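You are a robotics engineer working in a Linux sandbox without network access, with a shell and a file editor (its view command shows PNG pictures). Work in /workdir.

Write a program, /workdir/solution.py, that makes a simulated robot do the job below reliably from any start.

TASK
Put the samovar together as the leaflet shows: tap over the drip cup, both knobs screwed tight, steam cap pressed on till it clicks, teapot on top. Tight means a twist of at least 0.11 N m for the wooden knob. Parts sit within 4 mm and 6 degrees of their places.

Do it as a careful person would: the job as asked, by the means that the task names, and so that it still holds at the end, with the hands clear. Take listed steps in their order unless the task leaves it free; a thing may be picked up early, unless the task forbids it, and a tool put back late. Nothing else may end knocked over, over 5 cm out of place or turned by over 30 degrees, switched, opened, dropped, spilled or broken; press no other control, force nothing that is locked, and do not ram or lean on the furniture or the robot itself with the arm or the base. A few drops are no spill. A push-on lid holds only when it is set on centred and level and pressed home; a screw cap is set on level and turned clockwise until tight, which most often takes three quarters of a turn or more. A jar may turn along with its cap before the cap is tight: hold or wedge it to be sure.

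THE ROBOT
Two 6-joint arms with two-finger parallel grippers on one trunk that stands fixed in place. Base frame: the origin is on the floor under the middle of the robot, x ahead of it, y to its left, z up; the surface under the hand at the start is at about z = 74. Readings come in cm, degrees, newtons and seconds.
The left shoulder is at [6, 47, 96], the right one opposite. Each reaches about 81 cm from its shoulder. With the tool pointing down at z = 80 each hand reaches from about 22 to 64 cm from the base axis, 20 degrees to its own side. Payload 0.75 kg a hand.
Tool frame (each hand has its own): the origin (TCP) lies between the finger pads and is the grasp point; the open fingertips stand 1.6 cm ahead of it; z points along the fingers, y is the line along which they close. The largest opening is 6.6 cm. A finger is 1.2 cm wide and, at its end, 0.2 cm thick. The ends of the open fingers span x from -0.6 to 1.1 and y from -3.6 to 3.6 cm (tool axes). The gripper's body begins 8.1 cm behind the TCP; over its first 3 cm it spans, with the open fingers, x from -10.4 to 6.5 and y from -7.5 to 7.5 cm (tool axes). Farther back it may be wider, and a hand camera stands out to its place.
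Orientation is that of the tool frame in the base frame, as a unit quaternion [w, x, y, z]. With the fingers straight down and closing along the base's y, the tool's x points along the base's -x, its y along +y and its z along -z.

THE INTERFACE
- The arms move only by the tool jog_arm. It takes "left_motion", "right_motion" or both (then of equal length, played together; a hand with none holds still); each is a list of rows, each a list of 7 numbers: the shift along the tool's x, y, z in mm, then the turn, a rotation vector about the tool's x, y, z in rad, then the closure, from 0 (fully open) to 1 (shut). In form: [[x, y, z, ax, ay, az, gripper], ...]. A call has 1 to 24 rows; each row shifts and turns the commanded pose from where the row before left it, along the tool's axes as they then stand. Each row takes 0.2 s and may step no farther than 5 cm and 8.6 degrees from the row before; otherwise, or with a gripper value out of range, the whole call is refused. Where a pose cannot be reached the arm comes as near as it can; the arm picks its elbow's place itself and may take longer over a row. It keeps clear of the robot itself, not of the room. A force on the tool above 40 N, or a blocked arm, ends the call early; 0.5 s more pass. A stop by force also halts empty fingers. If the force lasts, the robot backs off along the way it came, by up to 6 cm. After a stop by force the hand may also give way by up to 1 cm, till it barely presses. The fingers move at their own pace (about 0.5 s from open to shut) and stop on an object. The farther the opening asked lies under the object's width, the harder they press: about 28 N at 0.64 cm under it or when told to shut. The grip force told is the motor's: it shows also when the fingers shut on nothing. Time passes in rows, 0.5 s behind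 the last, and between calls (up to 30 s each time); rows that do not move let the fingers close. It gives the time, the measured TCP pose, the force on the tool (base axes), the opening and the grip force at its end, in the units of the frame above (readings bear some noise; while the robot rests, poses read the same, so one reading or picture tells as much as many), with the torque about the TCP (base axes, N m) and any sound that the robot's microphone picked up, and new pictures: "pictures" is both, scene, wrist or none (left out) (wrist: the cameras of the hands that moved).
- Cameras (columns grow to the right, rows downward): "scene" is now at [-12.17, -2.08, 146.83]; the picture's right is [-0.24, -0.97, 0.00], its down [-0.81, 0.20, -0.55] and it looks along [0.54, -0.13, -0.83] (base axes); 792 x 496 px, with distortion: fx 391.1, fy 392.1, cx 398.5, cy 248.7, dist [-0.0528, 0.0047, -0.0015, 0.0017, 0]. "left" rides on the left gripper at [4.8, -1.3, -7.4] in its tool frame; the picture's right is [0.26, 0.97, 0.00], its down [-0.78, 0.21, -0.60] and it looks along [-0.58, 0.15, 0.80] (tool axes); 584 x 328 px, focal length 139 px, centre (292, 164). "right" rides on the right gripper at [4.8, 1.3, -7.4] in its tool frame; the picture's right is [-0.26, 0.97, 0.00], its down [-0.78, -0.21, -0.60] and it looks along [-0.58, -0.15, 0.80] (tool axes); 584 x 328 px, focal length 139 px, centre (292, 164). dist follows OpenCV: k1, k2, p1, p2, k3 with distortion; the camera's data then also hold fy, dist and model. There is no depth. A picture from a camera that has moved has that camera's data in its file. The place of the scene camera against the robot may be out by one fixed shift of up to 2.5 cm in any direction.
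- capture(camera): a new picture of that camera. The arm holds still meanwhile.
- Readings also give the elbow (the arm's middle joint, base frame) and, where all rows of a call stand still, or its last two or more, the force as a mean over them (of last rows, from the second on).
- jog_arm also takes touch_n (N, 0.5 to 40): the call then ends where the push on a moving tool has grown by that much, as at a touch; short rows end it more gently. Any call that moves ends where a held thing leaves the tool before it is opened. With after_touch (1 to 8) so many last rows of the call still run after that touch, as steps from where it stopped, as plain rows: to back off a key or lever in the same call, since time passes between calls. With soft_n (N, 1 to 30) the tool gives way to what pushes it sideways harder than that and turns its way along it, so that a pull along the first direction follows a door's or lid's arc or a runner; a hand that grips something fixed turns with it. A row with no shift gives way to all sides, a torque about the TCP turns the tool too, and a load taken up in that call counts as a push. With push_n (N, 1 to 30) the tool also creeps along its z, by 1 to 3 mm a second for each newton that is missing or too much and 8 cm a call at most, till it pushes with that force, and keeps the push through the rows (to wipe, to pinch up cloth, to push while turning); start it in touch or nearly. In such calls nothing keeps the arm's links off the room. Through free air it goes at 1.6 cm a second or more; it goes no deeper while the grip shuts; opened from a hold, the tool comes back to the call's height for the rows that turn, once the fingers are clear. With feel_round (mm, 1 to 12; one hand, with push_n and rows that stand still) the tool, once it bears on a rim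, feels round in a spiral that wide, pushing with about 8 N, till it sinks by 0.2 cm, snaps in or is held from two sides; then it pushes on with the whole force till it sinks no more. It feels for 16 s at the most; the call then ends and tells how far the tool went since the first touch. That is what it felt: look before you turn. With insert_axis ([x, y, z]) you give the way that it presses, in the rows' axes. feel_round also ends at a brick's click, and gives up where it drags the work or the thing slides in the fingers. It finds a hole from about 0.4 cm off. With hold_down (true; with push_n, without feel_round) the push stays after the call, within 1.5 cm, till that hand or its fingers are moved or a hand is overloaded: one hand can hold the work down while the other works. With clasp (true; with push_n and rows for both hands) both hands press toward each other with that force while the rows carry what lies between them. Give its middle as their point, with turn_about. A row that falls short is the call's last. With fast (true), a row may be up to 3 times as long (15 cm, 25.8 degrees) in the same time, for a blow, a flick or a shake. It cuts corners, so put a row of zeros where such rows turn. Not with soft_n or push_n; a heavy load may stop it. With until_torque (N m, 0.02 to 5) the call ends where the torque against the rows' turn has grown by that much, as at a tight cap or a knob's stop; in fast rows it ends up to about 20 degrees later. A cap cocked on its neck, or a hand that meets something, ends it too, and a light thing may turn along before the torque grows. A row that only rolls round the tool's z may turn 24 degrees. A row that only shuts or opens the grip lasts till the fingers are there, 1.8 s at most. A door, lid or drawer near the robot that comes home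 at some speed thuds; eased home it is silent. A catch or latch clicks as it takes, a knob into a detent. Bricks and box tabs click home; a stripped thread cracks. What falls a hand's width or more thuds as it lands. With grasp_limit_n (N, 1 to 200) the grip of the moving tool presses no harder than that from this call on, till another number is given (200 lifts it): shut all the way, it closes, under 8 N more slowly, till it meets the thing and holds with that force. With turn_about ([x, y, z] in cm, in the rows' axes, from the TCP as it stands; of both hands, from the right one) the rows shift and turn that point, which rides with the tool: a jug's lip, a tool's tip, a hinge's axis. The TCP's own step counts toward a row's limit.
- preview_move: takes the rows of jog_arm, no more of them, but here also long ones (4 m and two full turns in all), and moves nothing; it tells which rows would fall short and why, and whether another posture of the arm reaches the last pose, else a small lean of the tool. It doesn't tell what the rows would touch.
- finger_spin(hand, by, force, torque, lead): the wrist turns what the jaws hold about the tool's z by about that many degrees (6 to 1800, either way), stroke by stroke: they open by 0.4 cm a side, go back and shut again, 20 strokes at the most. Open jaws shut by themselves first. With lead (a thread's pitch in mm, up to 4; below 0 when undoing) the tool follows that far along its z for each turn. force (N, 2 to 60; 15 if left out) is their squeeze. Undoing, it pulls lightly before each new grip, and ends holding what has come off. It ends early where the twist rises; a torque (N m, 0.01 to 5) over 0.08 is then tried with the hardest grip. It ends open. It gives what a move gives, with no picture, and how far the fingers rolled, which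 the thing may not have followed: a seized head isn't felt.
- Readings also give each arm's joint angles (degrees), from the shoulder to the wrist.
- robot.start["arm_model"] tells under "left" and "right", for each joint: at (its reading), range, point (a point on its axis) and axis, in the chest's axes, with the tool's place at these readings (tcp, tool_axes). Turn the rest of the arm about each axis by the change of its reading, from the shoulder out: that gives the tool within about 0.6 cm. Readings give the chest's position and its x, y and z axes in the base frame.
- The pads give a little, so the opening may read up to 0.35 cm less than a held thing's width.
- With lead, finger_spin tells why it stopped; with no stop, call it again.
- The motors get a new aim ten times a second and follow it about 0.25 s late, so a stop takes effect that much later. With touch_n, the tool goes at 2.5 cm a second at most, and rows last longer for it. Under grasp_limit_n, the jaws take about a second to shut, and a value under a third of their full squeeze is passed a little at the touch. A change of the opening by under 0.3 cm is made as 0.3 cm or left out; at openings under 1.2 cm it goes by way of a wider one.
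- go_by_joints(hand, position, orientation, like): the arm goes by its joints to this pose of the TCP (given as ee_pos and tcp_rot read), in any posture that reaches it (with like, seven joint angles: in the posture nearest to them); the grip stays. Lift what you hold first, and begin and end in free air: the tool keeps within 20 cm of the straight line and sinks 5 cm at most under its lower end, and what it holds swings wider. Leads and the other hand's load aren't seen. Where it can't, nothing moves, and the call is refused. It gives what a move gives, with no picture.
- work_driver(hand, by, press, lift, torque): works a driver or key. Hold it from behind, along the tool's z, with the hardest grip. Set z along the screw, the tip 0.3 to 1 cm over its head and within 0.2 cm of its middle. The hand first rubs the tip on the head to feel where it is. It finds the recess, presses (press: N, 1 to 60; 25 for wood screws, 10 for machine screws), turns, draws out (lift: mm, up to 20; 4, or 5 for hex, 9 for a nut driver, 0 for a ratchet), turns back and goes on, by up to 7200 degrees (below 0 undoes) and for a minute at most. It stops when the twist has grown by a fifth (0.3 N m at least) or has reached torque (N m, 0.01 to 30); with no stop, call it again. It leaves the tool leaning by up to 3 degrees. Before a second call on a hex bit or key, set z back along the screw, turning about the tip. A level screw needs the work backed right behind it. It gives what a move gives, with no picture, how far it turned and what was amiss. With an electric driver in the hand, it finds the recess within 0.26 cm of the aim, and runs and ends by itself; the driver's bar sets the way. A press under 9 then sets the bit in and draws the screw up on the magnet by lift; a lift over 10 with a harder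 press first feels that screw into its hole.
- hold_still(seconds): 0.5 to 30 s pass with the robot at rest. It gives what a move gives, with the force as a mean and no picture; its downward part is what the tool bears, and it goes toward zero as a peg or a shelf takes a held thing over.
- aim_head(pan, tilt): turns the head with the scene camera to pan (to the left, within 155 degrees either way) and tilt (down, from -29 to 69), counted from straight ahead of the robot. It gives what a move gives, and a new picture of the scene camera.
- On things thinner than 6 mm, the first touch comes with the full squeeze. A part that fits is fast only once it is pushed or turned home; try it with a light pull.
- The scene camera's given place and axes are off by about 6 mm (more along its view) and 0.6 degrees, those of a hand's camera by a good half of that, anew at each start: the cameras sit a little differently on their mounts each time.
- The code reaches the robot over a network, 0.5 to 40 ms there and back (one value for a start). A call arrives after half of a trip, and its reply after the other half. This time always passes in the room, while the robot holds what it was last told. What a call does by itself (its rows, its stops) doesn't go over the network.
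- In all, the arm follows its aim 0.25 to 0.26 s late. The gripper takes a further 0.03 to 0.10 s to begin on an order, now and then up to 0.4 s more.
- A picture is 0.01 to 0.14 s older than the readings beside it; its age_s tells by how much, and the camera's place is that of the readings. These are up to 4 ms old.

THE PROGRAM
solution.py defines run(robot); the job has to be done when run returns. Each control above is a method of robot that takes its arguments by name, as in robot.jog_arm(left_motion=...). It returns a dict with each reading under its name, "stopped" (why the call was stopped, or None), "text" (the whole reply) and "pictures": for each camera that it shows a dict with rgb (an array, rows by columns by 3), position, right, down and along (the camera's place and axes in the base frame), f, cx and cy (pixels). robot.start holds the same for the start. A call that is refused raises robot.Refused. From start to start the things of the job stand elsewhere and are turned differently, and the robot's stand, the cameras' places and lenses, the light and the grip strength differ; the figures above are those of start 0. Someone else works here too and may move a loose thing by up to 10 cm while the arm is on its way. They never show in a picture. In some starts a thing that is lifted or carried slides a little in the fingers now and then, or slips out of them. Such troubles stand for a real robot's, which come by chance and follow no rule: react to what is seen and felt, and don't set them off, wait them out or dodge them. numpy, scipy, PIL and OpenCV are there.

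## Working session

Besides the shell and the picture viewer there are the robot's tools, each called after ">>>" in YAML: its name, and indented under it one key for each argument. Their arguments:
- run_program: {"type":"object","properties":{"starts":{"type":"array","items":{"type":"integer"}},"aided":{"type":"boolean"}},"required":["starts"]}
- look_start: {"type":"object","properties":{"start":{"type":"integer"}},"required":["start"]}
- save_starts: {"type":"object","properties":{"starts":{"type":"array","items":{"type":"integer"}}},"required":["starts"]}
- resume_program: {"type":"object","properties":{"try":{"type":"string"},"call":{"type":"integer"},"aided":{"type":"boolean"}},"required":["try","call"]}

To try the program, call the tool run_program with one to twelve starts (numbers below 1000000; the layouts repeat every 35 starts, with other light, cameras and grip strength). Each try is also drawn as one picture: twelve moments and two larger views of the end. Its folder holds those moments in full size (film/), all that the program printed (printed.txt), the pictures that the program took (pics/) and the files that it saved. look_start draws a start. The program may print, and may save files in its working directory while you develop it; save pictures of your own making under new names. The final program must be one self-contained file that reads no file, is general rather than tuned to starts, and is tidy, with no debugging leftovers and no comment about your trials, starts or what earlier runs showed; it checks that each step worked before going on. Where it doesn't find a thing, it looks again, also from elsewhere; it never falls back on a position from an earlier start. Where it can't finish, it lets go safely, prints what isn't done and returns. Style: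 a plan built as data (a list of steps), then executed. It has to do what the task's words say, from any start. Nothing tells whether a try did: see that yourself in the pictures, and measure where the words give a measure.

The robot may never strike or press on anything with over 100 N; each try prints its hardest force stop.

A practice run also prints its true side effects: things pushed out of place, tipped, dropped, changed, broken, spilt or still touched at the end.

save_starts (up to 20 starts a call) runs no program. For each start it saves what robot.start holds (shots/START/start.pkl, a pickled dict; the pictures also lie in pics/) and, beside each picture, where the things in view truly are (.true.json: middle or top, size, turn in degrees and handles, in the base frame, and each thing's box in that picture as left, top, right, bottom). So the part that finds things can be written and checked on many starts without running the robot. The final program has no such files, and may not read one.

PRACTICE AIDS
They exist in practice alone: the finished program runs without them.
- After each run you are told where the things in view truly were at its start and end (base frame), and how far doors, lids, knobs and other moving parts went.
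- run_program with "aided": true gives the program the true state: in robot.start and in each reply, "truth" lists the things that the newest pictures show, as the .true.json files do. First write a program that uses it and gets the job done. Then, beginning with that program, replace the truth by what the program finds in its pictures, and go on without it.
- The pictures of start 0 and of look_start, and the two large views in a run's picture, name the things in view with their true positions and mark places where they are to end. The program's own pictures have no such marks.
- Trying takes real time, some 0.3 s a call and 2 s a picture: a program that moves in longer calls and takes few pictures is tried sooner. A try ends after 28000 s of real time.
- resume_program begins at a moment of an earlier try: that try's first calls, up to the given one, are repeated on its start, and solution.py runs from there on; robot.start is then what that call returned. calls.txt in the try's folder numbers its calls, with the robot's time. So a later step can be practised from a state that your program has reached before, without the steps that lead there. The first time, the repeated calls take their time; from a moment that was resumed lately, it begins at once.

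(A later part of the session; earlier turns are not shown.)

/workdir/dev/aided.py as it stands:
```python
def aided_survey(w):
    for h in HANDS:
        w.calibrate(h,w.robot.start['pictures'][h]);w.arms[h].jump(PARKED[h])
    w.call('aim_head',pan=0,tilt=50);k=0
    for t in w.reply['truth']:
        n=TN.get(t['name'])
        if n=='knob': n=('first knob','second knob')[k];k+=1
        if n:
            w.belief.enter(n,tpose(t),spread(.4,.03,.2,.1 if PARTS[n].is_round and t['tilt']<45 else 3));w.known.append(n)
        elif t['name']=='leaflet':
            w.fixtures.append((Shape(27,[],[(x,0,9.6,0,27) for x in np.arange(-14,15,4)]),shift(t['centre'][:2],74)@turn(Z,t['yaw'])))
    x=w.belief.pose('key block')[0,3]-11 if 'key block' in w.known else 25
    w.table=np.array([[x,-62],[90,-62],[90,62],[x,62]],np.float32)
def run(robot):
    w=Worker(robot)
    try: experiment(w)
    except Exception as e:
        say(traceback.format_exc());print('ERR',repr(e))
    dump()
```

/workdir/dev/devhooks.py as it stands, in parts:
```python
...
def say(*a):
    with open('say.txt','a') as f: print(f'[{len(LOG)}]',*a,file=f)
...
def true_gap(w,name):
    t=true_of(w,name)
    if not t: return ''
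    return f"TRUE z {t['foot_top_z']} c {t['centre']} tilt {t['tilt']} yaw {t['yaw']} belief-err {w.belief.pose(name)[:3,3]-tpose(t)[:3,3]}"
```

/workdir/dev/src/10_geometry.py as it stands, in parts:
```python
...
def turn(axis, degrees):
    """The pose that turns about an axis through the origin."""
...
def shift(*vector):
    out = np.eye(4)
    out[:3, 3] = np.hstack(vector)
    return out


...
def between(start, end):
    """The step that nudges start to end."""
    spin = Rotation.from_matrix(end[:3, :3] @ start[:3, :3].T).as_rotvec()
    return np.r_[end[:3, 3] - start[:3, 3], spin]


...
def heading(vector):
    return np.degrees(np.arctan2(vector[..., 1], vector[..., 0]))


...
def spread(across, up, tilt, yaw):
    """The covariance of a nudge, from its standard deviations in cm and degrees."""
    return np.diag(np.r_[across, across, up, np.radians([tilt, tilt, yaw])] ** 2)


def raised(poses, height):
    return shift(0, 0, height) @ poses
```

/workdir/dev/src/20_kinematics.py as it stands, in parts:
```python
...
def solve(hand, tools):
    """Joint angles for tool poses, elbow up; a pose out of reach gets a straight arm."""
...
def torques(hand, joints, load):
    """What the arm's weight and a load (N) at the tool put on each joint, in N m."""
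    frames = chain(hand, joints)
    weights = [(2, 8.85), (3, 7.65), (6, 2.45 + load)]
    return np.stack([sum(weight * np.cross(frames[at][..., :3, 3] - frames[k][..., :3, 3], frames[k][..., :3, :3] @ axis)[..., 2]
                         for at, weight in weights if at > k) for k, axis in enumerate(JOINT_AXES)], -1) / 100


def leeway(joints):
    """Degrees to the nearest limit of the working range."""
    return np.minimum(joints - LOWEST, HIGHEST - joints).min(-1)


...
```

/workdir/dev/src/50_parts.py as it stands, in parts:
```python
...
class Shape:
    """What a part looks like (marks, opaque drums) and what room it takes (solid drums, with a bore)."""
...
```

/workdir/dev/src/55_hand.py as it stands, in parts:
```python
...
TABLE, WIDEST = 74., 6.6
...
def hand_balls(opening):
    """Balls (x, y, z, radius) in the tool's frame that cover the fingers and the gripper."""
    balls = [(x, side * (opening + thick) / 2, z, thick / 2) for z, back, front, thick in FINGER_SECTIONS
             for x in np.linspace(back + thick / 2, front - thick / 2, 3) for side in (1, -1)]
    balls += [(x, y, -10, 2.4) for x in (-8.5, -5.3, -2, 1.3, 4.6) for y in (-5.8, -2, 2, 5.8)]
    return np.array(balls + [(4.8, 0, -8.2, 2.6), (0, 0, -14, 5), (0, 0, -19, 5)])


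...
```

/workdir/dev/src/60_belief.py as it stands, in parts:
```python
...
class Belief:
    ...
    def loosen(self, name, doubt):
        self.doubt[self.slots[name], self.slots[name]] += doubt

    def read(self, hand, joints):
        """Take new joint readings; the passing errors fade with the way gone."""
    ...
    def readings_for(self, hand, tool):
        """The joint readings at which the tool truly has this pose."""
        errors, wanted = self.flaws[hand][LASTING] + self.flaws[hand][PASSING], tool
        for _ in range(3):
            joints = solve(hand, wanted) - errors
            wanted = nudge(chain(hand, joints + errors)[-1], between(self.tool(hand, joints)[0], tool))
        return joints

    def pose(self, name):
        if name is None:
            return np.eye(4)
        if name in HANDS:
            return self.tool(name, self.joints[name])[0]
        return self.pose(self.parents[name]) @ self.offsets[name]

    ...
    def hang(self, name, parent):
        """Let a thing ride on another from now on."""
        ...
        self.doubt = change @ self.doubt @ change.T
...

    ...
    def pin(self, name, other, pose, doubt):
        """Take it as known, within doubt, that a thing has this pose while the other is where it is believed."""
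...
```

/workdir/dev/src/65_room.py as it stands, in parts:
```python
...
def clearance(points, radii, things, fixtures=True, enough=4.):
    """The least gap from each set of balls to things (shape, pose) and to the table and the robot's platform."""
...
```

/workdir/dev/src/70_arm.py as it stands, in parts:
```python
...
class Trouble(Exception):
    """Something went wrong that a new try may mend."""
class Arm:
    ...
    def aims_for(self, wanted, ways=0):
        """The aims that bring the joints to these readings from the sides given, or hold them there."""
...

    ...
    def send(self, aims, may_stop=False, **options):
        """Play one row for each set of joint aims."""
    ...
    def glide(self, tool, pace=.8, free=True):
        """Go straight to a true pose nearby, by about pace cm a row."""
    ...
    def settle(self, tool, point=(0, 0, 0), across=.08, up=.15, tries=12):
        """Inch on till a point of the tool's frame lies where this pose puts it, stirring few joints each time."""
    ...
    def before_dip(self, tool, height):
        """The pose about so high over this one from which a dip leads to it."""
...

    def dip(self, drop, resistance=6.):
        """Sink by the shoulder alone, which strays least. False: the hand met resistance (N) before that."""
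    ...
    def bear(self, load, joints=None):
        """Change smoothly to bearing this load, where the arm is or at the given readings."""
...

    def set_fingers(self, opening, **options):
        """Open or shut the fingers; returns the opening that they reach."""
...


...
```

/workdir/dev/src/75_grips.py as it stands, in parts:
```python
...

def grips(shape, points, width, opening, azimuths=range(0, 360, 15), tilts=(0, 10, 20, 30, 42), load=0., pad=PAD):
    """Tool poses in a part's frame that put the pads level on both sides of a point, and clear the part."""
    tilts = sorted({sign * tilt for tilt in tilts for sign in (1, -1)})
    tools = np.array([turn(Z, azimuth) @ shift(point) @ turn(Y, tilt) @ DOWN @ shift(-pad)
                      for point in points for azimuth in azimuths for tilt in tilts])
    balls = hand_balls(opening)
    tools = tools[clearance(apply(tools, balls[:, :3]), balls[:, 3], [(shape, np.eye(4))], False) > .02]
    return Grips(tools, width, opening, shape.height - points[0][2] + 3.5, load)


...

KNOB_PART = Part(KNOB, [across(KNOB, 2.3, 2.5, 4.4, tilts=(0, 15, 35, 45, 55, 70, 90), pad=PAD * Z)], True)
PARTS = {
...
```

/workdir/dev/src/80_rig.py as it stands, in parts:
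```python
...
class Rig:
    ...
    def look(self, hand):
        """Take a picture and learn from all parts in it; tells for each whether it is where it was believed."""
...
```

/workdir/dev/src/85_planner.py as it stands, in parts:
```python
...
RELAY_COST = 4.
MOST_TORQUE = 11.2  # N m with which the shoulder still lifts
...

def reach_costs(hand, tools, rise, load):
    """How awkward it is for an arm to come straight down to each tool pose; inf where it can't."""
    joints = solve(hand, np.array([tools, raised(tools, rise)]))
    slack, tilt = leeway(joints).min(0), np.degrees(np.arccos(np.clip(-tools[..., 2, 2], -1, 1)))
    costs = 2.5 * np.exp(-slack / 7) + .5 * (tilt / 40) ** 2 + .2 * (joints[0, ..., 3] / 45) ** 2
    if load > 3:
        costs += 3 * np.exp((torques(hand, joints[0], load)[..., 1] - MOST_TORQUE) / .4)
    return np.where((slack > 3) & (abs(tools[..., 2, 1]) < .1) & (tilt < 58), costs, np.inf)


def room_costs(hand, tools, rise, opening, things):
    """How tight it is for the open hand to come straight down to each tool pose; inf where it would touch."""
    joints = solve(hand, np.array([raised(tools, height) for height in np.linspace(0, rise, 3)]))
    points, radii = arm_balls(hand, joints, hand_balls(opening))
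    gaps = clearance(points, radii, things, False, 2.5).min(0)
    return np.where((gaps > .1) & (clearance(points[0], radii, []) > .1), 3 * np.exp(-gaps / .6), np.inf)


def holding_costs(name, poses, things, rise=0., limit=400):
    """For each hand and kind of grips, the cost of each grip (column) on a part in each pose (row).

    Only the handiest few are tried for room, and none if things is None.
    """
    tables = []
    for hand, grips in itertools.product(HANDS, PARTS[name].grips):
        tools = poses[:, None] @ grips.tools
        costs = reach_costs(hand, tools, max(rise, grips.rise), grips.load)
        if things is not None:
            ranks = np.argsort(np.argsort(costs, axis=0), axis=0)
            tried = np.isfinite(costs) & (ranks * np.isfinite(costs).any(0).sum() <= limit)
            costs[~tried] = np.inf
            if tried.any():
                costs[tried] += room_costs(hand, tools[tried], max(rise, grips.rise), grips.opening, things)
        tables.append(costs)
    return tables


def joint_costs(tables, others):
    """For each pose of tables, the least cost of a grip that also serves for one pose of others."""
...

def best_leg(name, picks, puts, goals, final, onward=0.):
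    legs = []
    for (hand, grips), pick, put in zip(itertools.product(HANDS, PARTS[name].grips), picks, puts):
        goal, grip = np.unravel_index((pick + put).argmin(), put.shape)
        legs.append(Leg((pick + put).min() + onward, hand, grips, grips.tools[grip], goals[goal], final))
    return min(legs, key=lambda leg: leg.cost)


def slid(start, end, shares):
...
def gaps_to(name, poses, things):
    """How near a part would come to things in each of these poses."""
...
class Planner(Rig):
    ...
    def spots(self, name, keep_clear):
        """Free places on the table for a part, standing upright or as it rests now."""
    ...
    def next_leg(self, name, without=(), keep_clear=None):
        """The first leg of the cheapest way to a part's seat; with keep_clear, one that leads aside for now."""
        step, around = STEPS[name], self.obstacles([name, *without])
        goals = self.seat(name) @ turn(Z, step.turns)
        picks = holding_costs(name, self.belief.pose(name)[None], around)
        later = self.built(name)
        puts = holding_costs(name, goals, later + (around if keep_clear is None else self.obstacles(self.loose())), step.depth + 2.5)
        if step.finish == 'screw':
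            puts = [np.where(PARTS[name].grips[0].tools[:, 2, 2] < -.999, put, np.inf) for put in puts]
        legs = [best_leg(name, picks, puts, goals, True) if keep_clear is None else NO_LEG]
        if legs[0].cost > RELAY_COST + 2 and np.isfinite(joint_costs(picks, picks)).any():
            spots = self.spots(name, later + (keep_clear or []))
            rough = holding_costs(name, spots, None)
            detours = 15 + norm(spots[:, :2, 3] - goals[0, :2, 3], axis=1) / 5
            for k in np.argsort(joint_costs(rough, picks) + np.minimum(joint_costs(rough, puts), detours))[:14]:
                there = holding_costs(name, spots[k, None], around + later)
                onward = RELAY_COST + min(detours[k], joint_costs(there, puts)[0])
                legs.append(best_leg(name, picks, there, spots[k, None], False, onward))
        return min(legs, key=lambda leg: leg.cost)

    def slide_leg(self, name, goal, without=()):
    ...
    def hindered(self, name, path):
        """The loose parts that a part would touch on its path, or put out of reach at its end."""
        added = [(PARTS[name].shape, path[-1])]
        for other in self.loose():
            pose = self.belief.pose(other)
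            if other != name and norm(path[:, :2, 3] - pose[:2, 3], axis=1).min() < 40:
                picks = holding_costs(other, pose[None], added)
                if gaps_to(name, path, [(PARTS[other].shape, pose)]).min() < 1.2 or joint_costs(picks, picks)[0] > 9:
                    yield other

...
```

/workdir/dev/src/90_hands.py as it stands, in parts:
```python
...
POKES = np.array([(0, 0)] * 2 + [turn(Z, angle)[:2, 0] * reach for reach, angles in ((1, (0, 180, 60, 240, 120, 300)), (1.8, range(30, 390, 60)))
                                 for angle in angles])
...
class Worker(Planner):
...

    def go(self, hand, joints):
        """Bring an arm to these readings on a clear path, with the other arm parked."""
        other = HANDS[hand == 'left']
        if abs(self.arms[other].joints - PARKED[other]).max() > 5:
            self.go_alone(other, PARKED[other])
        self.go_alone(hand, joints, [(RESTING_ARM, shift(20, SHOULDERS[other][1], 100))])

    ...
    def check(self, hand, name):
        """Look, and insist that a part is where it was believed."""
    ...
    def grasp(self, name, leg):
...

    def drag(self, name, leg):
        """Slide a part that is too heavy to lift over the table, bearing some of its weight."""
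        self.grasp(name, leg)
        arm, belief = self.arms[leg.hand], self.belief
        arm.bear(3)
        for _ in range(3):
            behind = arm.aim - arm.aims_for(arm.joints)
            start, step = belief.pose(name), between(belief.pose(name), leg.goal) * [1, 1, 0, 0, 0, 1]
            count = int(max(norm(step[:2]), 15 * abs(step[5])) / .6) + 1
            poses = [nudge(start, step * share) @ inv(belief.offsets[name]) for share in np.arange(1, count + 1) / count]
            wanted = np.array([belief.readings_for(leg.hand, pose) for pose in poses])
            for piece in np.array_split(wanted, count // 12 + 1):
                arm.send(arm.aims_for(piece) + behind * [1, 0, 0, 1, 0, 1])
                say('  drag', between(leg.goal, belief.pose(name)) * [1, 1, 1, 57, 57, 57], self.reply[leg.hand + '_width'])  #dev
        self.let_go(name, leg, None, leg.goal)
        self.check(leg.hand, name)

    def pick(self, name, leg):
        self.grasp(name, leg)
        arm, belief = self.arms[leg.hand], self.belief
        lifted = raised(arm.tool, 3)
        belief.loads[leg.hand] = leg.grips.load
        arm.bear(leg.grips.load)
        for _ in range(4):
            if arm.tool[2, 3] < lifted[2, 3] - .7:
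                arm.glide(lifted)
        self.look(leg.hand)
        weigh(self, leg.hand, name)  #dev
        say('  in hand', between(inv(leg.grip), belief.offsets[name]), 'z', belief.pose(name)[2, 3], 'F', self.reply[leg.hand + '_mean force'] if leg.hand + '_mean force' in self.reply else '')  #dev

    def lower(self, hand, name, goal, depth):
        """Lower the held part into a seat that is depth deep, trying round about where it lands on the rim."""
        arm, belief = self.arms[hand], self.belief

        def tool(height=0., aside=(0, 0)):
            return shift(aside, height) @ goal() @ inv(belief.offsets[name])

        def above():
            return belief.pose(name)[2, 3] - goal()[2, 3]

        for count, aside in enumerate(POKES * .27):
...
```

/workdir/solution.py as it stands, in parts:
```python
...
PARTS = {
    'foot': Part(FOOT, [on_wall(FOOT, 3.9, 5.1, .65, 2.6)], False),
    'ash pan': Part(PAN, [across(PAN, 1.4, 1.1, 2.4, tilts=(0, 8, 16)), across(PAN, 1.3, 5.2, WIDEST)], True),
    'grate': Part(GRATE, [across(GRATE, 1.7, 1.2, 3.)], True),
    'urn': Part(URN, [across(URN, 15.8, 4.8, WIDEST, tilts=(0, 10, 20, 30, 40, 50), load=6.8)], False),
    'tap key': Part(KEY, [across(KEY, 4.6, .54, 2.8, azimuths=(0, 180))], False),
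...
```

```bash
cd /workdir/dev; python3 - <<'E'
p='src/90_hands.py';s=open(p).read()
a=s.index("POKES =");b=s.index("    def go(self")
s=s[:a]+'''POKES = np.array([(0, 0)] * 2 + [turn(Z, angle)[:2, 0] * .27 for angle in (0, 180, 60, 240, 120, 300)]
                 + [turn(Z, angle)[:2, 0] * .48 for angle in range(30, 390, 60)])
ON_TABLE = spread(50, .03, .2, 500)
RESTING_ARM = Shape(50, [], [(0, 0, 17, 0, 50)])


class Worker(Planner):
    """Picks parts up, carries them and sets them down, looking before each touch."""

    held = None

'''+s[b:]
a=s.index("    def drag(");
s=s[:a]+'''    def drag(self, name, leg):
        """Slide a part on what it stands on, bearing some of its weight."""
        self.grasp(name, leg)
        arm, belief = self.arms[leg.hand], self.belief
        arm.bear(min(leg.grips.load, 4.5))
        for share in (0, .8, .5):
            behind = (arm.aim - arm.aims_for(arm.joints)) * [1, 0, 0, 1, 0, 1] * share
            step = between(belief.pose(name), leg.goal)
            count = int(max(norm(step[:2]), 15 * abs(step[5])) / .6) + 2
            poses = slid(belief.pose(name), leg.goal, np.arange(1, count + 1) / count) @ inv(belief.offsets[name])
            for piece in np.array_split(poses, count // 12 + 1):
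                arm.send(arm.aims_for(np.array([belief.readings_for(leg.hand, pose) for pose in piece])) + behind)
                say('  drag', between(leg.goal, belief.pose(name)) * [1, 1, 1, 57, 57, 57], self.reply[leg.hand + '_width'], true_gap(self, name))  #dev
        belief.loosen(name, spread(.3, .2, 1, 4))
        self.let_go(name, leg, None)
        self.check(leg.hand, name)

    def lift(self, name, leg):
        arm = self.arms[leg.hand]
        lifted = raised(arm.tool, 3)
        self.belief.loads[leg.hand] = leg.grips.load
        arm.bear(leg.grips.load)
        for _ in range(3):
            if arm.tool[2, 3] < lifted[2, 3] - .7:
                arm.glide(lifted)
        self.look(leg.hand)
        say('  in hand', between(inv(leg.grip), self.belief.offsets[name]) * [1, 1, 1, 57, 57, 57], true_gap(self, name))  #dev

    def lower(self, hand, name, goal, depth):
        """Lower the held part till it is nearly in a seat that is depth deep, trying round about if it lands on the rim."""
        arm, belief = self.arms[hand], self.belief

        def tool(height, aside=(0, 0)):
            return shift(aside, height) @ goal() @ inv(belief.offsets[name])

        def above():
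            return belief.pose(name)[2, 3] - goal()[2, 3]

        for count, aside in enumerate(POKES):
            if count % 3 == 0:
                arm.glide(tool(depth + 1))
                belief.loosen(name, spread(.03, .03, .3, .3))
                self.look(hand)
            hover = arm.before_dip(tool(depth, aside), .5)
            arm.glide(hover)
            good = arm.settle(hover, belief.offsets[name][:3, 3], across=.07 if depth else .3, up=.2)
            if not depth:
                return
            arm.dip(above() - depth + .5)
            say('  poke', aside, good, between(goal(), belief.pose(name)) * [1, 1, 1, 57, 57, 57], true_gap(self, name))  #dev
            if above() < depth - .33:
                break
        else:
            raise Trouble(f'the {name} does not go in')
        for _ in range(int(2.5 * depth)):
            if above() > .85:
                arm.glide(tool(max(above() - .7, .5), aside), free=False)
        if above() > 1:
            raise Trouble(f'the {name} sticks')

    def let_go(self, name, leg, onto):
        arm, belief = self.arms[leg.hand], self.belief
        self.held = None
        belief.hang(name, onto)
        belief.loosen(name, spread(.2, .15, 2, 1))
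        if onto is None:
            belief.pin(name, None, leg.goal, ON_TABLE)
        belief.loads[leg.hand] = 0
        arm.bear(0)
        arm.set_fingers(min(self.reply[leg.hand + '_width'] + 1.1, leg.grips.opening))
        say('  opened', between(belief.pose(name) @ leg.grip, arm.tool) * [1, 1, 1, 57, 57, 57], true_gap(self, name))  #dev
        arm.glide(raised(arm.tool, leg.grips.rise), pace=.5, free=False)

    def carry(self, name, leg):
        """Take a part along one leg of its way."""
        arm, belief = self.arms[leg.hand], self.belief
        step = STEPS[name] if leg.final else Step(name, None, None, None, 0., 'rest')
        place = inv(belief.pose(step.onto)) @ leg.goal

        def goal():
            return belief.pose(step.onto) @ place

        if step.onto and PARTS[name].shape.radius > 6:
            self.go(leg.hand, belief.readings_for(leg.hand, raised(goal() @ leg.grip, step.depth + 1)))
            self.look(leg.hand)
        self.grasp(name, leg)
        self.lift(name, leg)
        self.go(leg.hand, belief.readings_for(leg.hand, raised(goal() @ inv(belief.offsets[name]), step.depth + 2.5)))
        belief.loosen(name, spread(.1, .1, 1, 1))
        self.look(leg.hand)
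        self.lower(leg.hand, name, goal, step.depth)
        arm.dip(belief.pose(name)[2, 3] - goal()[2, 3] + (-.35 if step.finish == 'drop' else .25))
        say('  down', between(goal(), belief.pose(name)) * [1, 1, 1, 57, 57, 57], true_gap(self, name))  #dev
        if step.finish in ('screw', 'press'):
            globals()[step.finish](self, name, leg, goal)
        self.let_go(name, leg, step.onto)
        self.look(leg.hand)
        say('  placed', name, between(goal(), belief.pose(name)) * [1, 1, 1, 57, 57, 57], true_gap(self, name))  #dev
        if leg.final and PARTS[name].is_round:
            belief.offsets[name] = belief.offsets[name] @ turn(Z, -heading(belief.offsets[name][:3, 0]))
'''
open(p,'w').write(s)
E
sed -i 's/w=Worker(robot)/w=Builder(robot)/; s/\],np.float32)/],float)/' aided.py
cat > pp.sh <<'E'
export OMP_NUM_THREADS=1 OPENBLAS_NUM_THREADS=1; (python3 paper.py $1 $(seq 0 2 34) > /tmp/p0 2>/tmp/e0 & python3 paper.py $1 $(seq 1 2 34) > /tmp/p1 2>/tmp/e1; wait); sort -n /tmp/p0 /tmp/p1 | cut -c1-330; tail -4 /tmp/e0 /tmp/e1
E
time bash pp.sh
```

```text
0 FAIL no way to take hold of the steam cap front19 foot[49. -4.]-94 site[38.  0.]-94 4s 1 knob*:l25
1 FAIL no way leads the second knob to its seat front29 foot[62.  7.]-105 site[37.  2.]90 16s 19 foot~:l5 foot~:l0 pan:r2 grate:r1 urn*:l5 knob*:l23 urn:l1 key:l3 rlid*:r7 rlid:r1 crown*:r5 crown*:r5 knob*:l22 knob*:l7 knob:l0 knob*:l24 knob*:l25 knob*:l25 knob*:l25
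2 FAIL no way to take hold of the first knob front19 foot[55. -2.]-88 site[40.  0.]-88 3s 0 
3 FAIL no way leads the first knob to its seat front19 foot[52. -5.]-112 site[32. -4.]-37 6s 14 cap*:r6 tlid*:r5 foot~:r1 pan:r1 grate:r1 key*:l7 urn*:l8 urn:l1 key:l3 rlid:r1 knob*:l25 knob*:l24 knob*:l25 knob*:l23
4 FAIL no way to take hold of the second knob front19 foot[64. 14.]-77 site[38.  0.]-77 5s 2 pan*:l6 rlid*:r6
5 FAIL no way to take hold of the second knob front19 foot[52.  2.]-85 site[38.  0.]-85 5s 1 urn*:l21
6 FAIL no way leads the first knob to its seat front24 foot[55.  3.]-103 site[36.  6.]-148 5s 13 key*:l6 knob*:r24 foot~:l2 pan:r3 grate:r1 knob*:l33 urn:l1 key:l2 rlid:r2 knob*:r24 knob*:r23 knob*:r24 knob*:r25
7 FAIL no way to take hold of the ash pan front19 foot[47.  3.]-82 site[38.  2.]-97 3s 0 
8 FAIL no way to take hold of the ring lid front29 foot[59. 11.]123 site[38.  4.]78 3s 2 grate*:l5 urn*:l16
9 FAIL no way leads the first knob to its seat front24 foot[63. 12.]-89 site[39.  4.]-134 9s 13 tlid*:l6 foot~:l3 pan:r3 grate:r1 knob*:l25 urn:l3 key:l2 rlid:r2 knob*:l24 knob*:l26 cap*:r9 knob*:l25 knob*:l24
10 FAIL no way to take hold of the second knob front19 foot[53.  6.]-96 site[37.  2.]-111 3s 0 
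11 FAIL no way to take hold of the ash pan front19 foot[49. -4.]-90 site[38.  0.]-90 3s 0 
12 FAIL no way to take hold of the first knob front19 foot[52.  2.]-92 site[34. -2.]-47 4s 1 pan*:r6
13 FAIL no way leads the steam cap to its seat front29 foot[59.  1.]-90 site[38.  6.]-165 14s 19 urn*:l20 urn*:l7 knob*:l27 knob*:l9 foot~:l3 pan:r3 grate:r1 urn:l2 key:l2 rlid*:r7 rlid:r2 knob*:l6 knob*:l8 knob:l0 knob:l2 cap*:r24 cap*:r25 cap*:r24 cap*:r25
14 FAIL no way leads the second knob to its seat front14 foot[44. 11.]-90 site[32.  8.]165 7s 16 cap*:l6 foot~:l0 pan:l2 grate:r1 tlid*:l6 urn:l1 key:l2 rlid*:r6 rlid:r2 knob*:l28 knob*:l10 knob:l0 knob*:l24 knob*:l23 knob*:l25 knob*:l8
15 FAIL no way leads the first knob to its seat front19 foot[52. -7.]96 site[40.  0.]96 9s 14 cap*:r7 foot~:r1 pan:r2 grate:r1 knob*:r28 urn*:l6 knob*:l25 urn:l2 key:l3 rlid:r1 knob*:r26 knob*:r27 knob*:r26 knob*:r26
16 FAIL no way to take hold of the second knob front19 foot[51.  5.]-91 site[39.  2.]-106 4s 1 rlid*:r6
17 FAIL no way to take hold of the second knob front24 foot[55.  5.]-82 site[36.  6.]-157 4s 1 knob*:r25
18 FAIL no way to take hold of the tap key front19 foot[49. -3.]-86 site[38.  0.]-86 1s 0 
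19 FAIL no way leads the first knob to its seat front25 foot[59. 13.]-85 site[35.  6.]-160 5s 11 pan*:l6 foot~:l1 pan:l1 grate:r1 urn:l1 key:l2 rlid:r2 knob*:r26 knob*:r23 knob*:r22 knob*:r23
20 FAIL no way leads the first knob to its seat front29 foot[60. -3.]-93 site[38.  0.]102 8s 17 urn*:l23 cap*:l8 tlid*:r6 foot~:r3 foot~:l3 pan:r2 grate:r1 knob*:r25 knob*:l27 urn:l1 key:l2 rlid*:r6 rlid:r2 knob*:r25 knob*:r25 knob*:r26 knob*:r25
21 OK front19 foot[49. 12.]-98 site[35.  6.]-128 9s 18 grate*:r5 knob*:l27 foot~:l0 pan*:l7 pan:l1 grate:l1 urn:l0 key:l2 rlid:r2 knob*:l25 knob*:l8 knob:l1 knob*:l7 knob:l0 cap:r4 crown:r1 teapot:r2 tlid:r2
22 FAIL no way leads the first knob to its seat front19 foot[52.  1.]-76 site[41.  0.]-91 4s 12 foot~:l1 pan:r2 grate:r1 knob*:l25 knob*:l26 urn:l3 key:l2 rlid:r1 knob*:l26 knob*:l25 knob*:l26 knob*:l25
23 FAIL no way leads the tap key to its seat front24 foot[ 55. -10.]-91 site[33. -4.]-16 3s 9 cap*:r6 foot~:r1 pan:r2 grate:r1 urn:l3 key*:l26 key*:l26 key*:l27 key*:l26
24 FAIL no way to take hold of the second knob front14 foot[55. 22.]63 site[32.  8.]63 5s 9 knob*:l9 cap*:l6 foot~:l0 pan:l1 grate:r1 urn:l0 key:l2 rlid:r2 knob:l1
25 FAIL no way to take hold of the first knob front19 foot[49.  6.]-90 site[37.  4.]-120 4s 0 
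26 OK front19 foot[48.  8.]-95 site[38.  6.]-140 6s 17 cap*:l6 foot~:l0 pan:l2 grate:r1 knob*:l25 urn:l1 key:l2 rlid:r2 knob*:l9 knob:l0 knob*:l23 knob*:l7 knob:l0 cap:l2 crown:r1 teapot:r1 tlid:r2
27 OK front24 foot[55. 11.]-89 site[32.  8.]-179 10s 21 pan*:l6 pan*:l6 knob*:l23 foot~:l1 pan:l2 grate:r1 urn:l0 key:l2 rlid*:r7 rlid:r2 knob*:l27 knob*:l8 knob:l0 knob*:l24 knob*:l7 knob:l0 cap*:r9 cap:l5 crown:r1 teapot:r2 tlid:r2
28 FAIL no way leads the first knob to its seat front19 foot[59.  3.]-121 site[39.  0.]-106 7s 13 knob*:r24 foot~:l2 pan:r2 grate:r1 urn*:l5 knob*:l24 urn:l1 key:l2 rlid:r1 knob*:r23 knob*:r23 knob*:r23 knob*:r23
29 FAIL no way leads the second knob to its seat front14 foot[47.  2.]91 site[38.  0.]91 7s 15 grate*:r5 knob*:l26 foot~:l1 pan:l2 grate:r1 urn:l2 key:l3 rlid:r2 knob*:l23 knob*:l7 knob:l0 knob*:l25 knob*:l25 knob*:l25 knob*:l25
30 FAIL no way leads the first knob to its seat front19 foot[55.  1.]-99 site[40.  2.]-99 5s 12 knob*:l23 foot~:l2 pan:r2 grate:r1 tlid*:r6 urn:l4 key:l2 rlid:r1 knob*:l25 knob*:l27 knob*:l25 knob*:l26
31 FAIL no way to take hold of the first knob front19 foot[65. 17.]85 site[32.  8.]100 5s 1 pan*:l6
32 FAIL no way to take hold of the first knob front24 foot[44.  2.]12 site[33. -6.]12 3s 0 
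33 FAIL no way leads the second knob to its seat front29 foot[50.  4.]99 site[38.  0.]99 8s 16 pan*:l6 urn*:l15 foot~:l1 pan:l2 grate:r1 urn:l1 key:l3 rlid*:r7 rlid:r1 knob*:l23 knob*:l10 knob:l0 knob*:l25 knob*:l26 knob*:l25 knob*:l25
34 FAIL no way to take hold of the first knob front19 foot[47. 10.]-95 site[37.  2.]-110 4s 0 tail: option used in invalid context -- 4

real	1m57.280s
user	3m0.224s
sys	0m16.155s
```

```bash
cd /workdir/dev; python3 - <<'E'
p='src/85_planner.py';s=open(p).read()
a=s.index("def reach_costs");b=s.index("def room_costs")
s=s[:a]+'''def reach_costs(hand, tools, rise, grips):
    """How awkward it is for an arm to come straight down to each tool pose; inf where it can't."""
    balls, tilts = hand_balls(grips.opening), np.degrees(np.arccos(np.clip(-tools[..., 2, 2], -1, 1)))
    handy = (abs(tools[..., 2, 1]) < .14) & (tilts < 60)
    handy[handy] = (tools[handy][:, 2, :3] @ balls[:, :3].T - balls[:, 3]).min(1, initial=0) + tools[handy][:, 2, 3] > TABLE + .05
    joints = solve(hand, np.array([tools[handy], raised(tools[handy], rise)]))
    slack = leeway(joints).min(0)
    costs = np.full(tilts.shape, np.inf)
    costs[handy] = (np.where(slack > 3, 2.5 * np.exp(-slack / 7), np.inf) + .5 * (tilts[handy] / 40) ** 2
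                    + .2 * (joints[0, :, 3] / 45) ** 2)
    if grips.load > 3:
        costs[handy] += 3 * np.exp((torques(hand, joints[0], grips.load)[:, 1] - MOST_TORQUE) / .4)
    return costs


'''+s[b:]
s=s.replace("max(rise, grips.rise), grips.load)","max(rise, grips.rise), grips)")
s=s.replace("(clearance(points[0], radii, []) > .1)","(clearance(points[0], radii, []) > .05)")
a=s.index("            rough = holding");b=s.index("        return min(legs, key=lambda leg: leg.cost)\n\n    def slide_leg")
s=s[:a]+'''            rough = holding_costs(name, spots, None)
            for _ in range(2):
                onward = RELAY_COST + joint_costs(rough, puts)[:, None]
                puts = [np.vstack([put.min(0), (there + onward).min(0)]) for put, there in zip(puts, rough)]
            for k in np.argsort(joint_costs(rough, picks) + joint_costs(rough, puts))[:14]:
                there = holding_costs(name, spots[k, None], around + later)
                legs.append(best_leg(name, picks, there, spots[k, None], False, RELAY_COST + joint_costs(there, puts)[0]))
'''+s[b:]
s=s.replace('''                picks = holding_costs(other, pose[None], added)
                if gaps_to(name, path, [(PARTS[other].shape, pose)]).min() < 1.2 or joint_costs(picks, picks)[0] > 9:
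''','''                before, after = (min(table.min() for table in holding_costs(other, pose[None], things)) for things in ([], added))
                if gaps_to(name, path, [(PARTS[other].shape, pose)]).min() < 1.2 or after > before + 2.5:
''')
s=s.replace("[:120]","[:200]")
open(p,'w').write(s)
p='src/75_grips.py';s=open(p).read()
s=s.replace("tilts=(0, 15, 35, 45, 55, 70, 90)","tilts=(0, 15, 35, 45, 55, 70, 90, 110, 125, 140)").replace("tilts=(0, 10, 20, 30, 42), load","tilts=(0, 10, 20, 30, 42, 52), load")
open(p,'w').write(s)
E
sed -i 's/tail -4 \/tmp\/e0 \/tmp\/e1/tail -n 4 \/tmp\/e0 \/tmp\/e1/' pp.sh; time bash pp.sh
```

```text
0 FAIL no way to take hold of the steam cap front19 foot[49. -4.]-94 site[38.  0.]-94 16s 14 knob*:l15 foot~:r1 pan:r2 grate:r1 knob*:l12 urn*:l8 urn:l1 key:l2 rlid:r1 knob*:l13 knob*:l11 knob*:l7 knob*:l9 knob*:l5
1 FAIL no way leads the second knob to its seat front29 foot[62.  7.]-105 site[37.  2.]90 7s 15 foot~:l5 foot~:l0 pan:r2 grate:r1 knob*:l17 urn:l1 key:l3 rlid*:r7 rlid:r1 knob*:l7 knob:l0 knob*:l12 knob*:l10 knob*:l10 knob*:l10
2 OK front19 foot[55. -2.]-88 site[40.  0.]-88 5s 16 knob*:r12 foot~:r2 pan:r2 grate:r1 knob*:l11 urn:l2 key:l2 rlid:r1 knob*:r7 knob:r1 knob*:l6 knob:l0 cap:r2 crown:r1 teapot:r1 tlid:r2
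3 FAIL no way leads the first knob to its seat front19 foot[52. -5.]-112 site[32. -4.]-37 7s 14 cap*:r6 tlid*:r5 foot~:r1 pan:r1 grate:r1 key*:l7 urn*:l8 urn:l1 key:l3 rlid:r1 knob*:l17 knob*:l11 knob*:l13 knob*:l10
4 FAIL no way leads the first knob to its seat front19 foot[64. 14.]-77 site[38.  0.]-77 7s 13 pan*:l6 rlid*:r6 foot~:l2 pan:l2 grate:r1 knob*:l11 urn:l2 key:l2 rlid:r1 knob*:l12 knob*:l12 knob*:l9 knob*:l9
5 FAIL no way leads the first knob to its seat front19 foot[52.  2.]-85 site[38.  0.]-85 8s 15 tlid*:r6 foot~:l1 pan:r2 grate:r1 key*:l6 knob*:l12 knob*:r13 urn*:l22 urn:l1 key:l2 rlid:r1 knob*:l11 knob*:l9 knob*:l9 knob*:l10
6 FAIL no way leads the steam cap to its seat front24 foot[55.  3.]-103 site[36.  6.]-148 12s 18 key*:l6 knob*:l11 foot~:l2 pan:r3 grate:r1 urn*:l5 knob*:l15 urn:l0 key:l2 rlid:r2 knob*:l7 knob:l0 knob*:l7 knob:l1 cap*:r10 cap*:r11 cap*:r11 cap*:r10
7 FAIL no way to take hold of the ash pan front19 foot[47.  3.]-82 site[38.  2.]-97 4s 1 foot~:l1
8 FAIL no way to take hold of the ring lid front29 foot[59. 11.]123 site[38.  4.]78 4s 7 grate*:l5 cap*:l7 foot~:l1 pan:r2 grate:l1 urn:l13 key:l4
9 FAIL no way leads the first knob to its seat front24 foot[63. 12.]-89 site[39.  4.]-134 9s 13 tlid*:l6 foot~:l3 pan:r3 grate:r1 knob*:l23 urn:l3 key:l2 rlid:r2 knob*:l15 knob*:l10 knob*:l7 knob*:l11 knob*:l10
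10 FAIL no way leads the first knob to its seat front19 foot[53.  6.]-96 site[37.  2.]-111 9s 13 knob*:l11 foot~:l1 pan:r2 grate:r1 knob*:l13 urn:l1 key:l2 rlid:r1 knob*:l11 knob*:l11 knob*:l7 knob*:l9 knob*:l9
11 FAIL no way to take hold of the ash pan front19 foot[49. -4.]-90 site[38.  0.]-90 4s 1 foot~:r1
12 FAIL no way leads the first knob to its seat front19 foot[52.  2.]-92 site[34. -2.]-47 7s 13 pan*:r6 foot~:l1 pan:r1 grate:r1 knob*:l15 urn*:l8 urn:l1 key:l2 rlid:r2 knob*:l16 knob*:l12 knob*:l9 knob*:l10
13 FAIL no way leads the steam cap to its seat front29 foot[59.  1.]-90 site[38.  6.]-165 9s 16 knob*:l11 knob*:l9 foot~:l3 pan:r3 grate:r1 urn:l16 key:l2 rlid*:r7 rlid:r2 knob*:l7 knob:l0 knob:l2 cap*:r11 cap*:r11 cap*:r11 cap*:r11
14 OK front14 foot[44. 11.]-90 site[32.  8.]165 8s 19 cap*:l6 foot~:l0 pan:l2 grate:r1 tlid*:l6 urn:l1 key:l2 rlid*:r6 rlid:r2 knob*:l13 knob*:l6 knob:l0 knob*:l11 knob*:l7 knob:l1 cap:l2 crown:r1 teapot:r1 tlid:l1
15 FAIL no way leads the first knob to its seat front19 foot[52. -7.]96 site[40.  0.]96 8s 14 cap*:r7 foot~:r1 pan:r2 grate:r1 knob*:r12 knob*:l12 urn*:l6 urn:l2 key:l3 rlid:r1 knob*:r11 knob*:r11 knob*:r16 knob*:r12
16 FAIL no way to take hold of the second knob front19 foot[51.  5.]-91 site[39.  2.]-106 12s 12 rlid*:r6 foot~:l1 pan:r2 grate:r1 knob*:l17 urn:l1 key:l3 rlid:r1 knob*:l12 knob*:l9 cap*:r9 knob*:l9
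17 FAIL no way leads the steam cap to its seat front24 foot[55.  5.]-82 site[36.  6.]-157 9s 17 knob*:l11 foot~:l1 pan:r3 grate:r1 knob*:l17 urn:l0 key:l2 rlid:r2 knob*:l6 knob:l0 knob*:l11 knob*:l6 knob:l1 cap*:r10 cap*:r11 cap*:r11 cap*:r10
18 FAIL no way to take hold of the tap key front19 foot[49. -3.]-86 site[38.  0.]-86 2s 4 foot~:r1 pan:r2 grate:r1 urn:l4
19 FAIL no way leads the first knob to its seat front25 foot[59. 13.]-85 site[35.  6.]-160 5s 11 pan*:l6 foot~:l1 pan:l1 grate:r1 urn:l1 key:l2 rlid:r2 knob*:r15 knob*:r12 knob*:r15 knob*:r13
20 FAIL no way leads the first knob to its seat front29 foot[60. -3.]-93 site[38.  0.]102 8s 16 cap*:l8 tlid*:r6 foot~:r3 foot~:l3 pan:r2 grate:r1 knob*:r15 knob*:l12 urn:l17 key:l2 rlid*:r6 rlid:r2 knob*:r13 knob*:r13 knob*:r10 knob*:r10
21 OK front19 foot[49. 12.]-98 site[35.  6.]-128 7s 17 knob*:l11 foot~:l0 pan*:l7 pan:l1 grate:r1 urn:l0 key:l2 rlid:r2 knob*:l11 knob*:l6 knob:l0 knob*:l6 knob:l0 cap:r4 crown:r1 teapot:r2 tlid:r2
22 FAIL no way leads the first knob to its seat front19 foot[52.  1.]-76 site[41.  0.]-91 8s 13 foot~:l1 pan:r2 grate:r1 knob*:l12 knob*:l11 urn:l3 key:l2 rlid:r1 knob*:l11 knob*:l11 knob*:l7 knob*:l9 knob*:l9
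23 FAIL no way leads the first knob to its seat front24 foot[ 55. -10.]-91 site[33. -4.]-16 5s 11 cap*:r6 foot~:r1 pan:r2 grate:r1 urn:l3 key:l5 rlid:r1 knob*:l17 knob*:l13 knob*:l10 knob*:l11
24 OK front14 foot[55. 22.]63 site[32.  8.]63 8s 16 cap*:l6 knob*:l8 foot~:l0 pan:l1 grate:r1 urn:l0 key:l2 rlid:r2 knob:l0 knob*:l13 knob*:l7 knob:l0 cap:l2 crown:r1 teapot:r1 tlid:r2
25 OK front19 foot[49.  6.]-90 site[37.  4.]-120 5s 15 foot~:l1 pan:l1 grate:r1 knob*:r11 urn:l4 key:l2 rlid:r2 knob*:r7 knob:r1 knob*:l6 knob:l0 cap:r4 crown:r1 teapot:r1 tlid:r2
26 OK front19 foot[48.  8.]-95 site[38.  6.]-140 6s 16 cap*:l6 foot~:l0 pan:l2 grate:r1 knob*:l13 urn:l1 key:l2 rlid:r2 knob*:l9 knob:l0 knob*:l7 knob:l0 cap:l2 crown:r1 teapot:r1 tlid:r2
27 FAIL no way leads the steam cap to its seat front24 foot[55. 11.]-89 site[32.  8.]-179 11s 18 pan*:l5 knob*:l16 foot~:l1 pan:l1 grate:r1 urn:l0 key:l2 rlid*:r6 rlid:r2 knob*:l12 knob*:l6 knob:l0 knob*:l6 knob:l0 cap*:r11 cap*:r11 cap*:r11 cap*:r11
28 OK front19 foot[59.  3.]-121 site[39.  0.]-106 6s 17 knob*:r11 foot~:l2 pan:r2 grate:r1 knob*:l15 urn:l2 key:l2 rlid:r1 knob*:r7 knob:r0 knob*:l11 knob*:l7 knob:l1 cap:r2 crown:r1 teapot:r1 tlid:r2
29 OK front14 foot[47.  2.]91 site[38.  0.]91 8s 18 grate*:r5 knob*:l15 foot~:l1 pan:l2 grate:r1 urn:l2 key:l3 rlid:r2 knob*:l11 knob*:l6 knob:l0 knob*:l11 knob*:l10 knob:r3 cap:r3 crown:r1 teapot:r1 tlid:r1
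30 OK front19 foot[55.  1.]-99 site[40.  2.]-99 9s 18 knob*:l11 foot~:l2 pan:r2 grate:r1 tlid*:r6 urn:l4 key:l2 rlid:r1 knob*:l12 knob*:l12 knob*:l7 knob*:l9 knob:r2 knob:l1 cap:r4 crown:r1 teapot:r1 tlid:r2
31 OK front19 foot[65. 17.]85 site[32.  8.]100 9s 19 pan*:l6 knob*:l15 tlid*:l5 foot~:l3 pan:l1 grate:l1 knob*:l20 urn:l0 key:l2 rlid*:r7 rlid:r2 knob*:l7 knob:l0 knob*:l7 knob:l0 cap:l2 crown:r1 teapot:r1 tlid:l1
32 FAIL no way leads the tap key to its seat front24 foot[44.  2.]12 site[33. -6.]12 3s 9 foot~:l1 pan:r1 grate:r1 urn*:l7 urn:l2 key*:l11 key*:l10 key*:l10 key*:l10
33 FAIL no way leads the second knob to its seat front29 foot[50.  4.]99 site[38.  0.]99 8s 15 pan*:l6 foot~:l1 pan:l2 grate:r1 urn:l10 key:l3 rlid*:r7 rlid:r1 knob*:l11 knob*:l6 knob:l1 knob*:l13 knob*:l13 knob*:l10 knob*:l11
34 FAIL no way to take hold of the first knob front19 foot[47. 10.]-95 site[37.  2.]-110 3s 6 foot~:l0 pan:r2 grate:r1 urn:l3 key:l2 rlid:r2
==> /tmp/e0 <==

==> /tmp/e1 <==
real	2m13.465s
user	3m59.462s
sys	0m13.917s
```

```bash
cd /workdir; ls dev dev/src; wc -l dev/src/*
```

```text
dev:
a1.py
a2.py
a3.py
a4.py
a5.py
a6.py
a7.py
aided.py
base0.py
build.sh
c1.py
c2.py
c3.py
c4.py
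c5.py
cal.py
calls.py
devhooks.py
e1.py
e2.py
e3.py
e4.py
e5.py
e6.py
e7.py
err.pkl
f1.py
f2.py
f3.py
k1.py
k2.py
k3.py
lib.py
m1.py
m2.py
m3.py
m4.py
m5.py
m6.py
mont.py
paper.py
pnp.py
pp.sh
s1.py
show.sh
src
views.py

dev/src:
00_head.py
10_geometry.py
20_kinematics.py
30_marks.py
40_vision.py
50_parts.py
55_hand.py
60_belief.py
65_room.py
70_arm.py
75_grips.py
78_plan.py
80_rig.py
85_planner.py
90_hands.py
95_job.py
    9 dev/src/00_head.py
   63 dev/src/10_geometry.py
   68 dev/src/20_kinematics.py
   73 dev/src/30_marks.py
  147 dev/src/40_vision.py
  100 dev/src/50_parts.py
   38 dev/src/55_hand.py
  113 dev/src/60_belief.py
   69 dev/src/65_room.py
  151 dev/src/70_arm.py
   40 dev/src/75_grips.py
   22 dev/src/78_plan.py
   78 dev/src/80_rig.py
  196 dev/src/85_planner.py
  162 dev/src/90_hands.py
   58 dev/src/95_job.py
 1387 total
```

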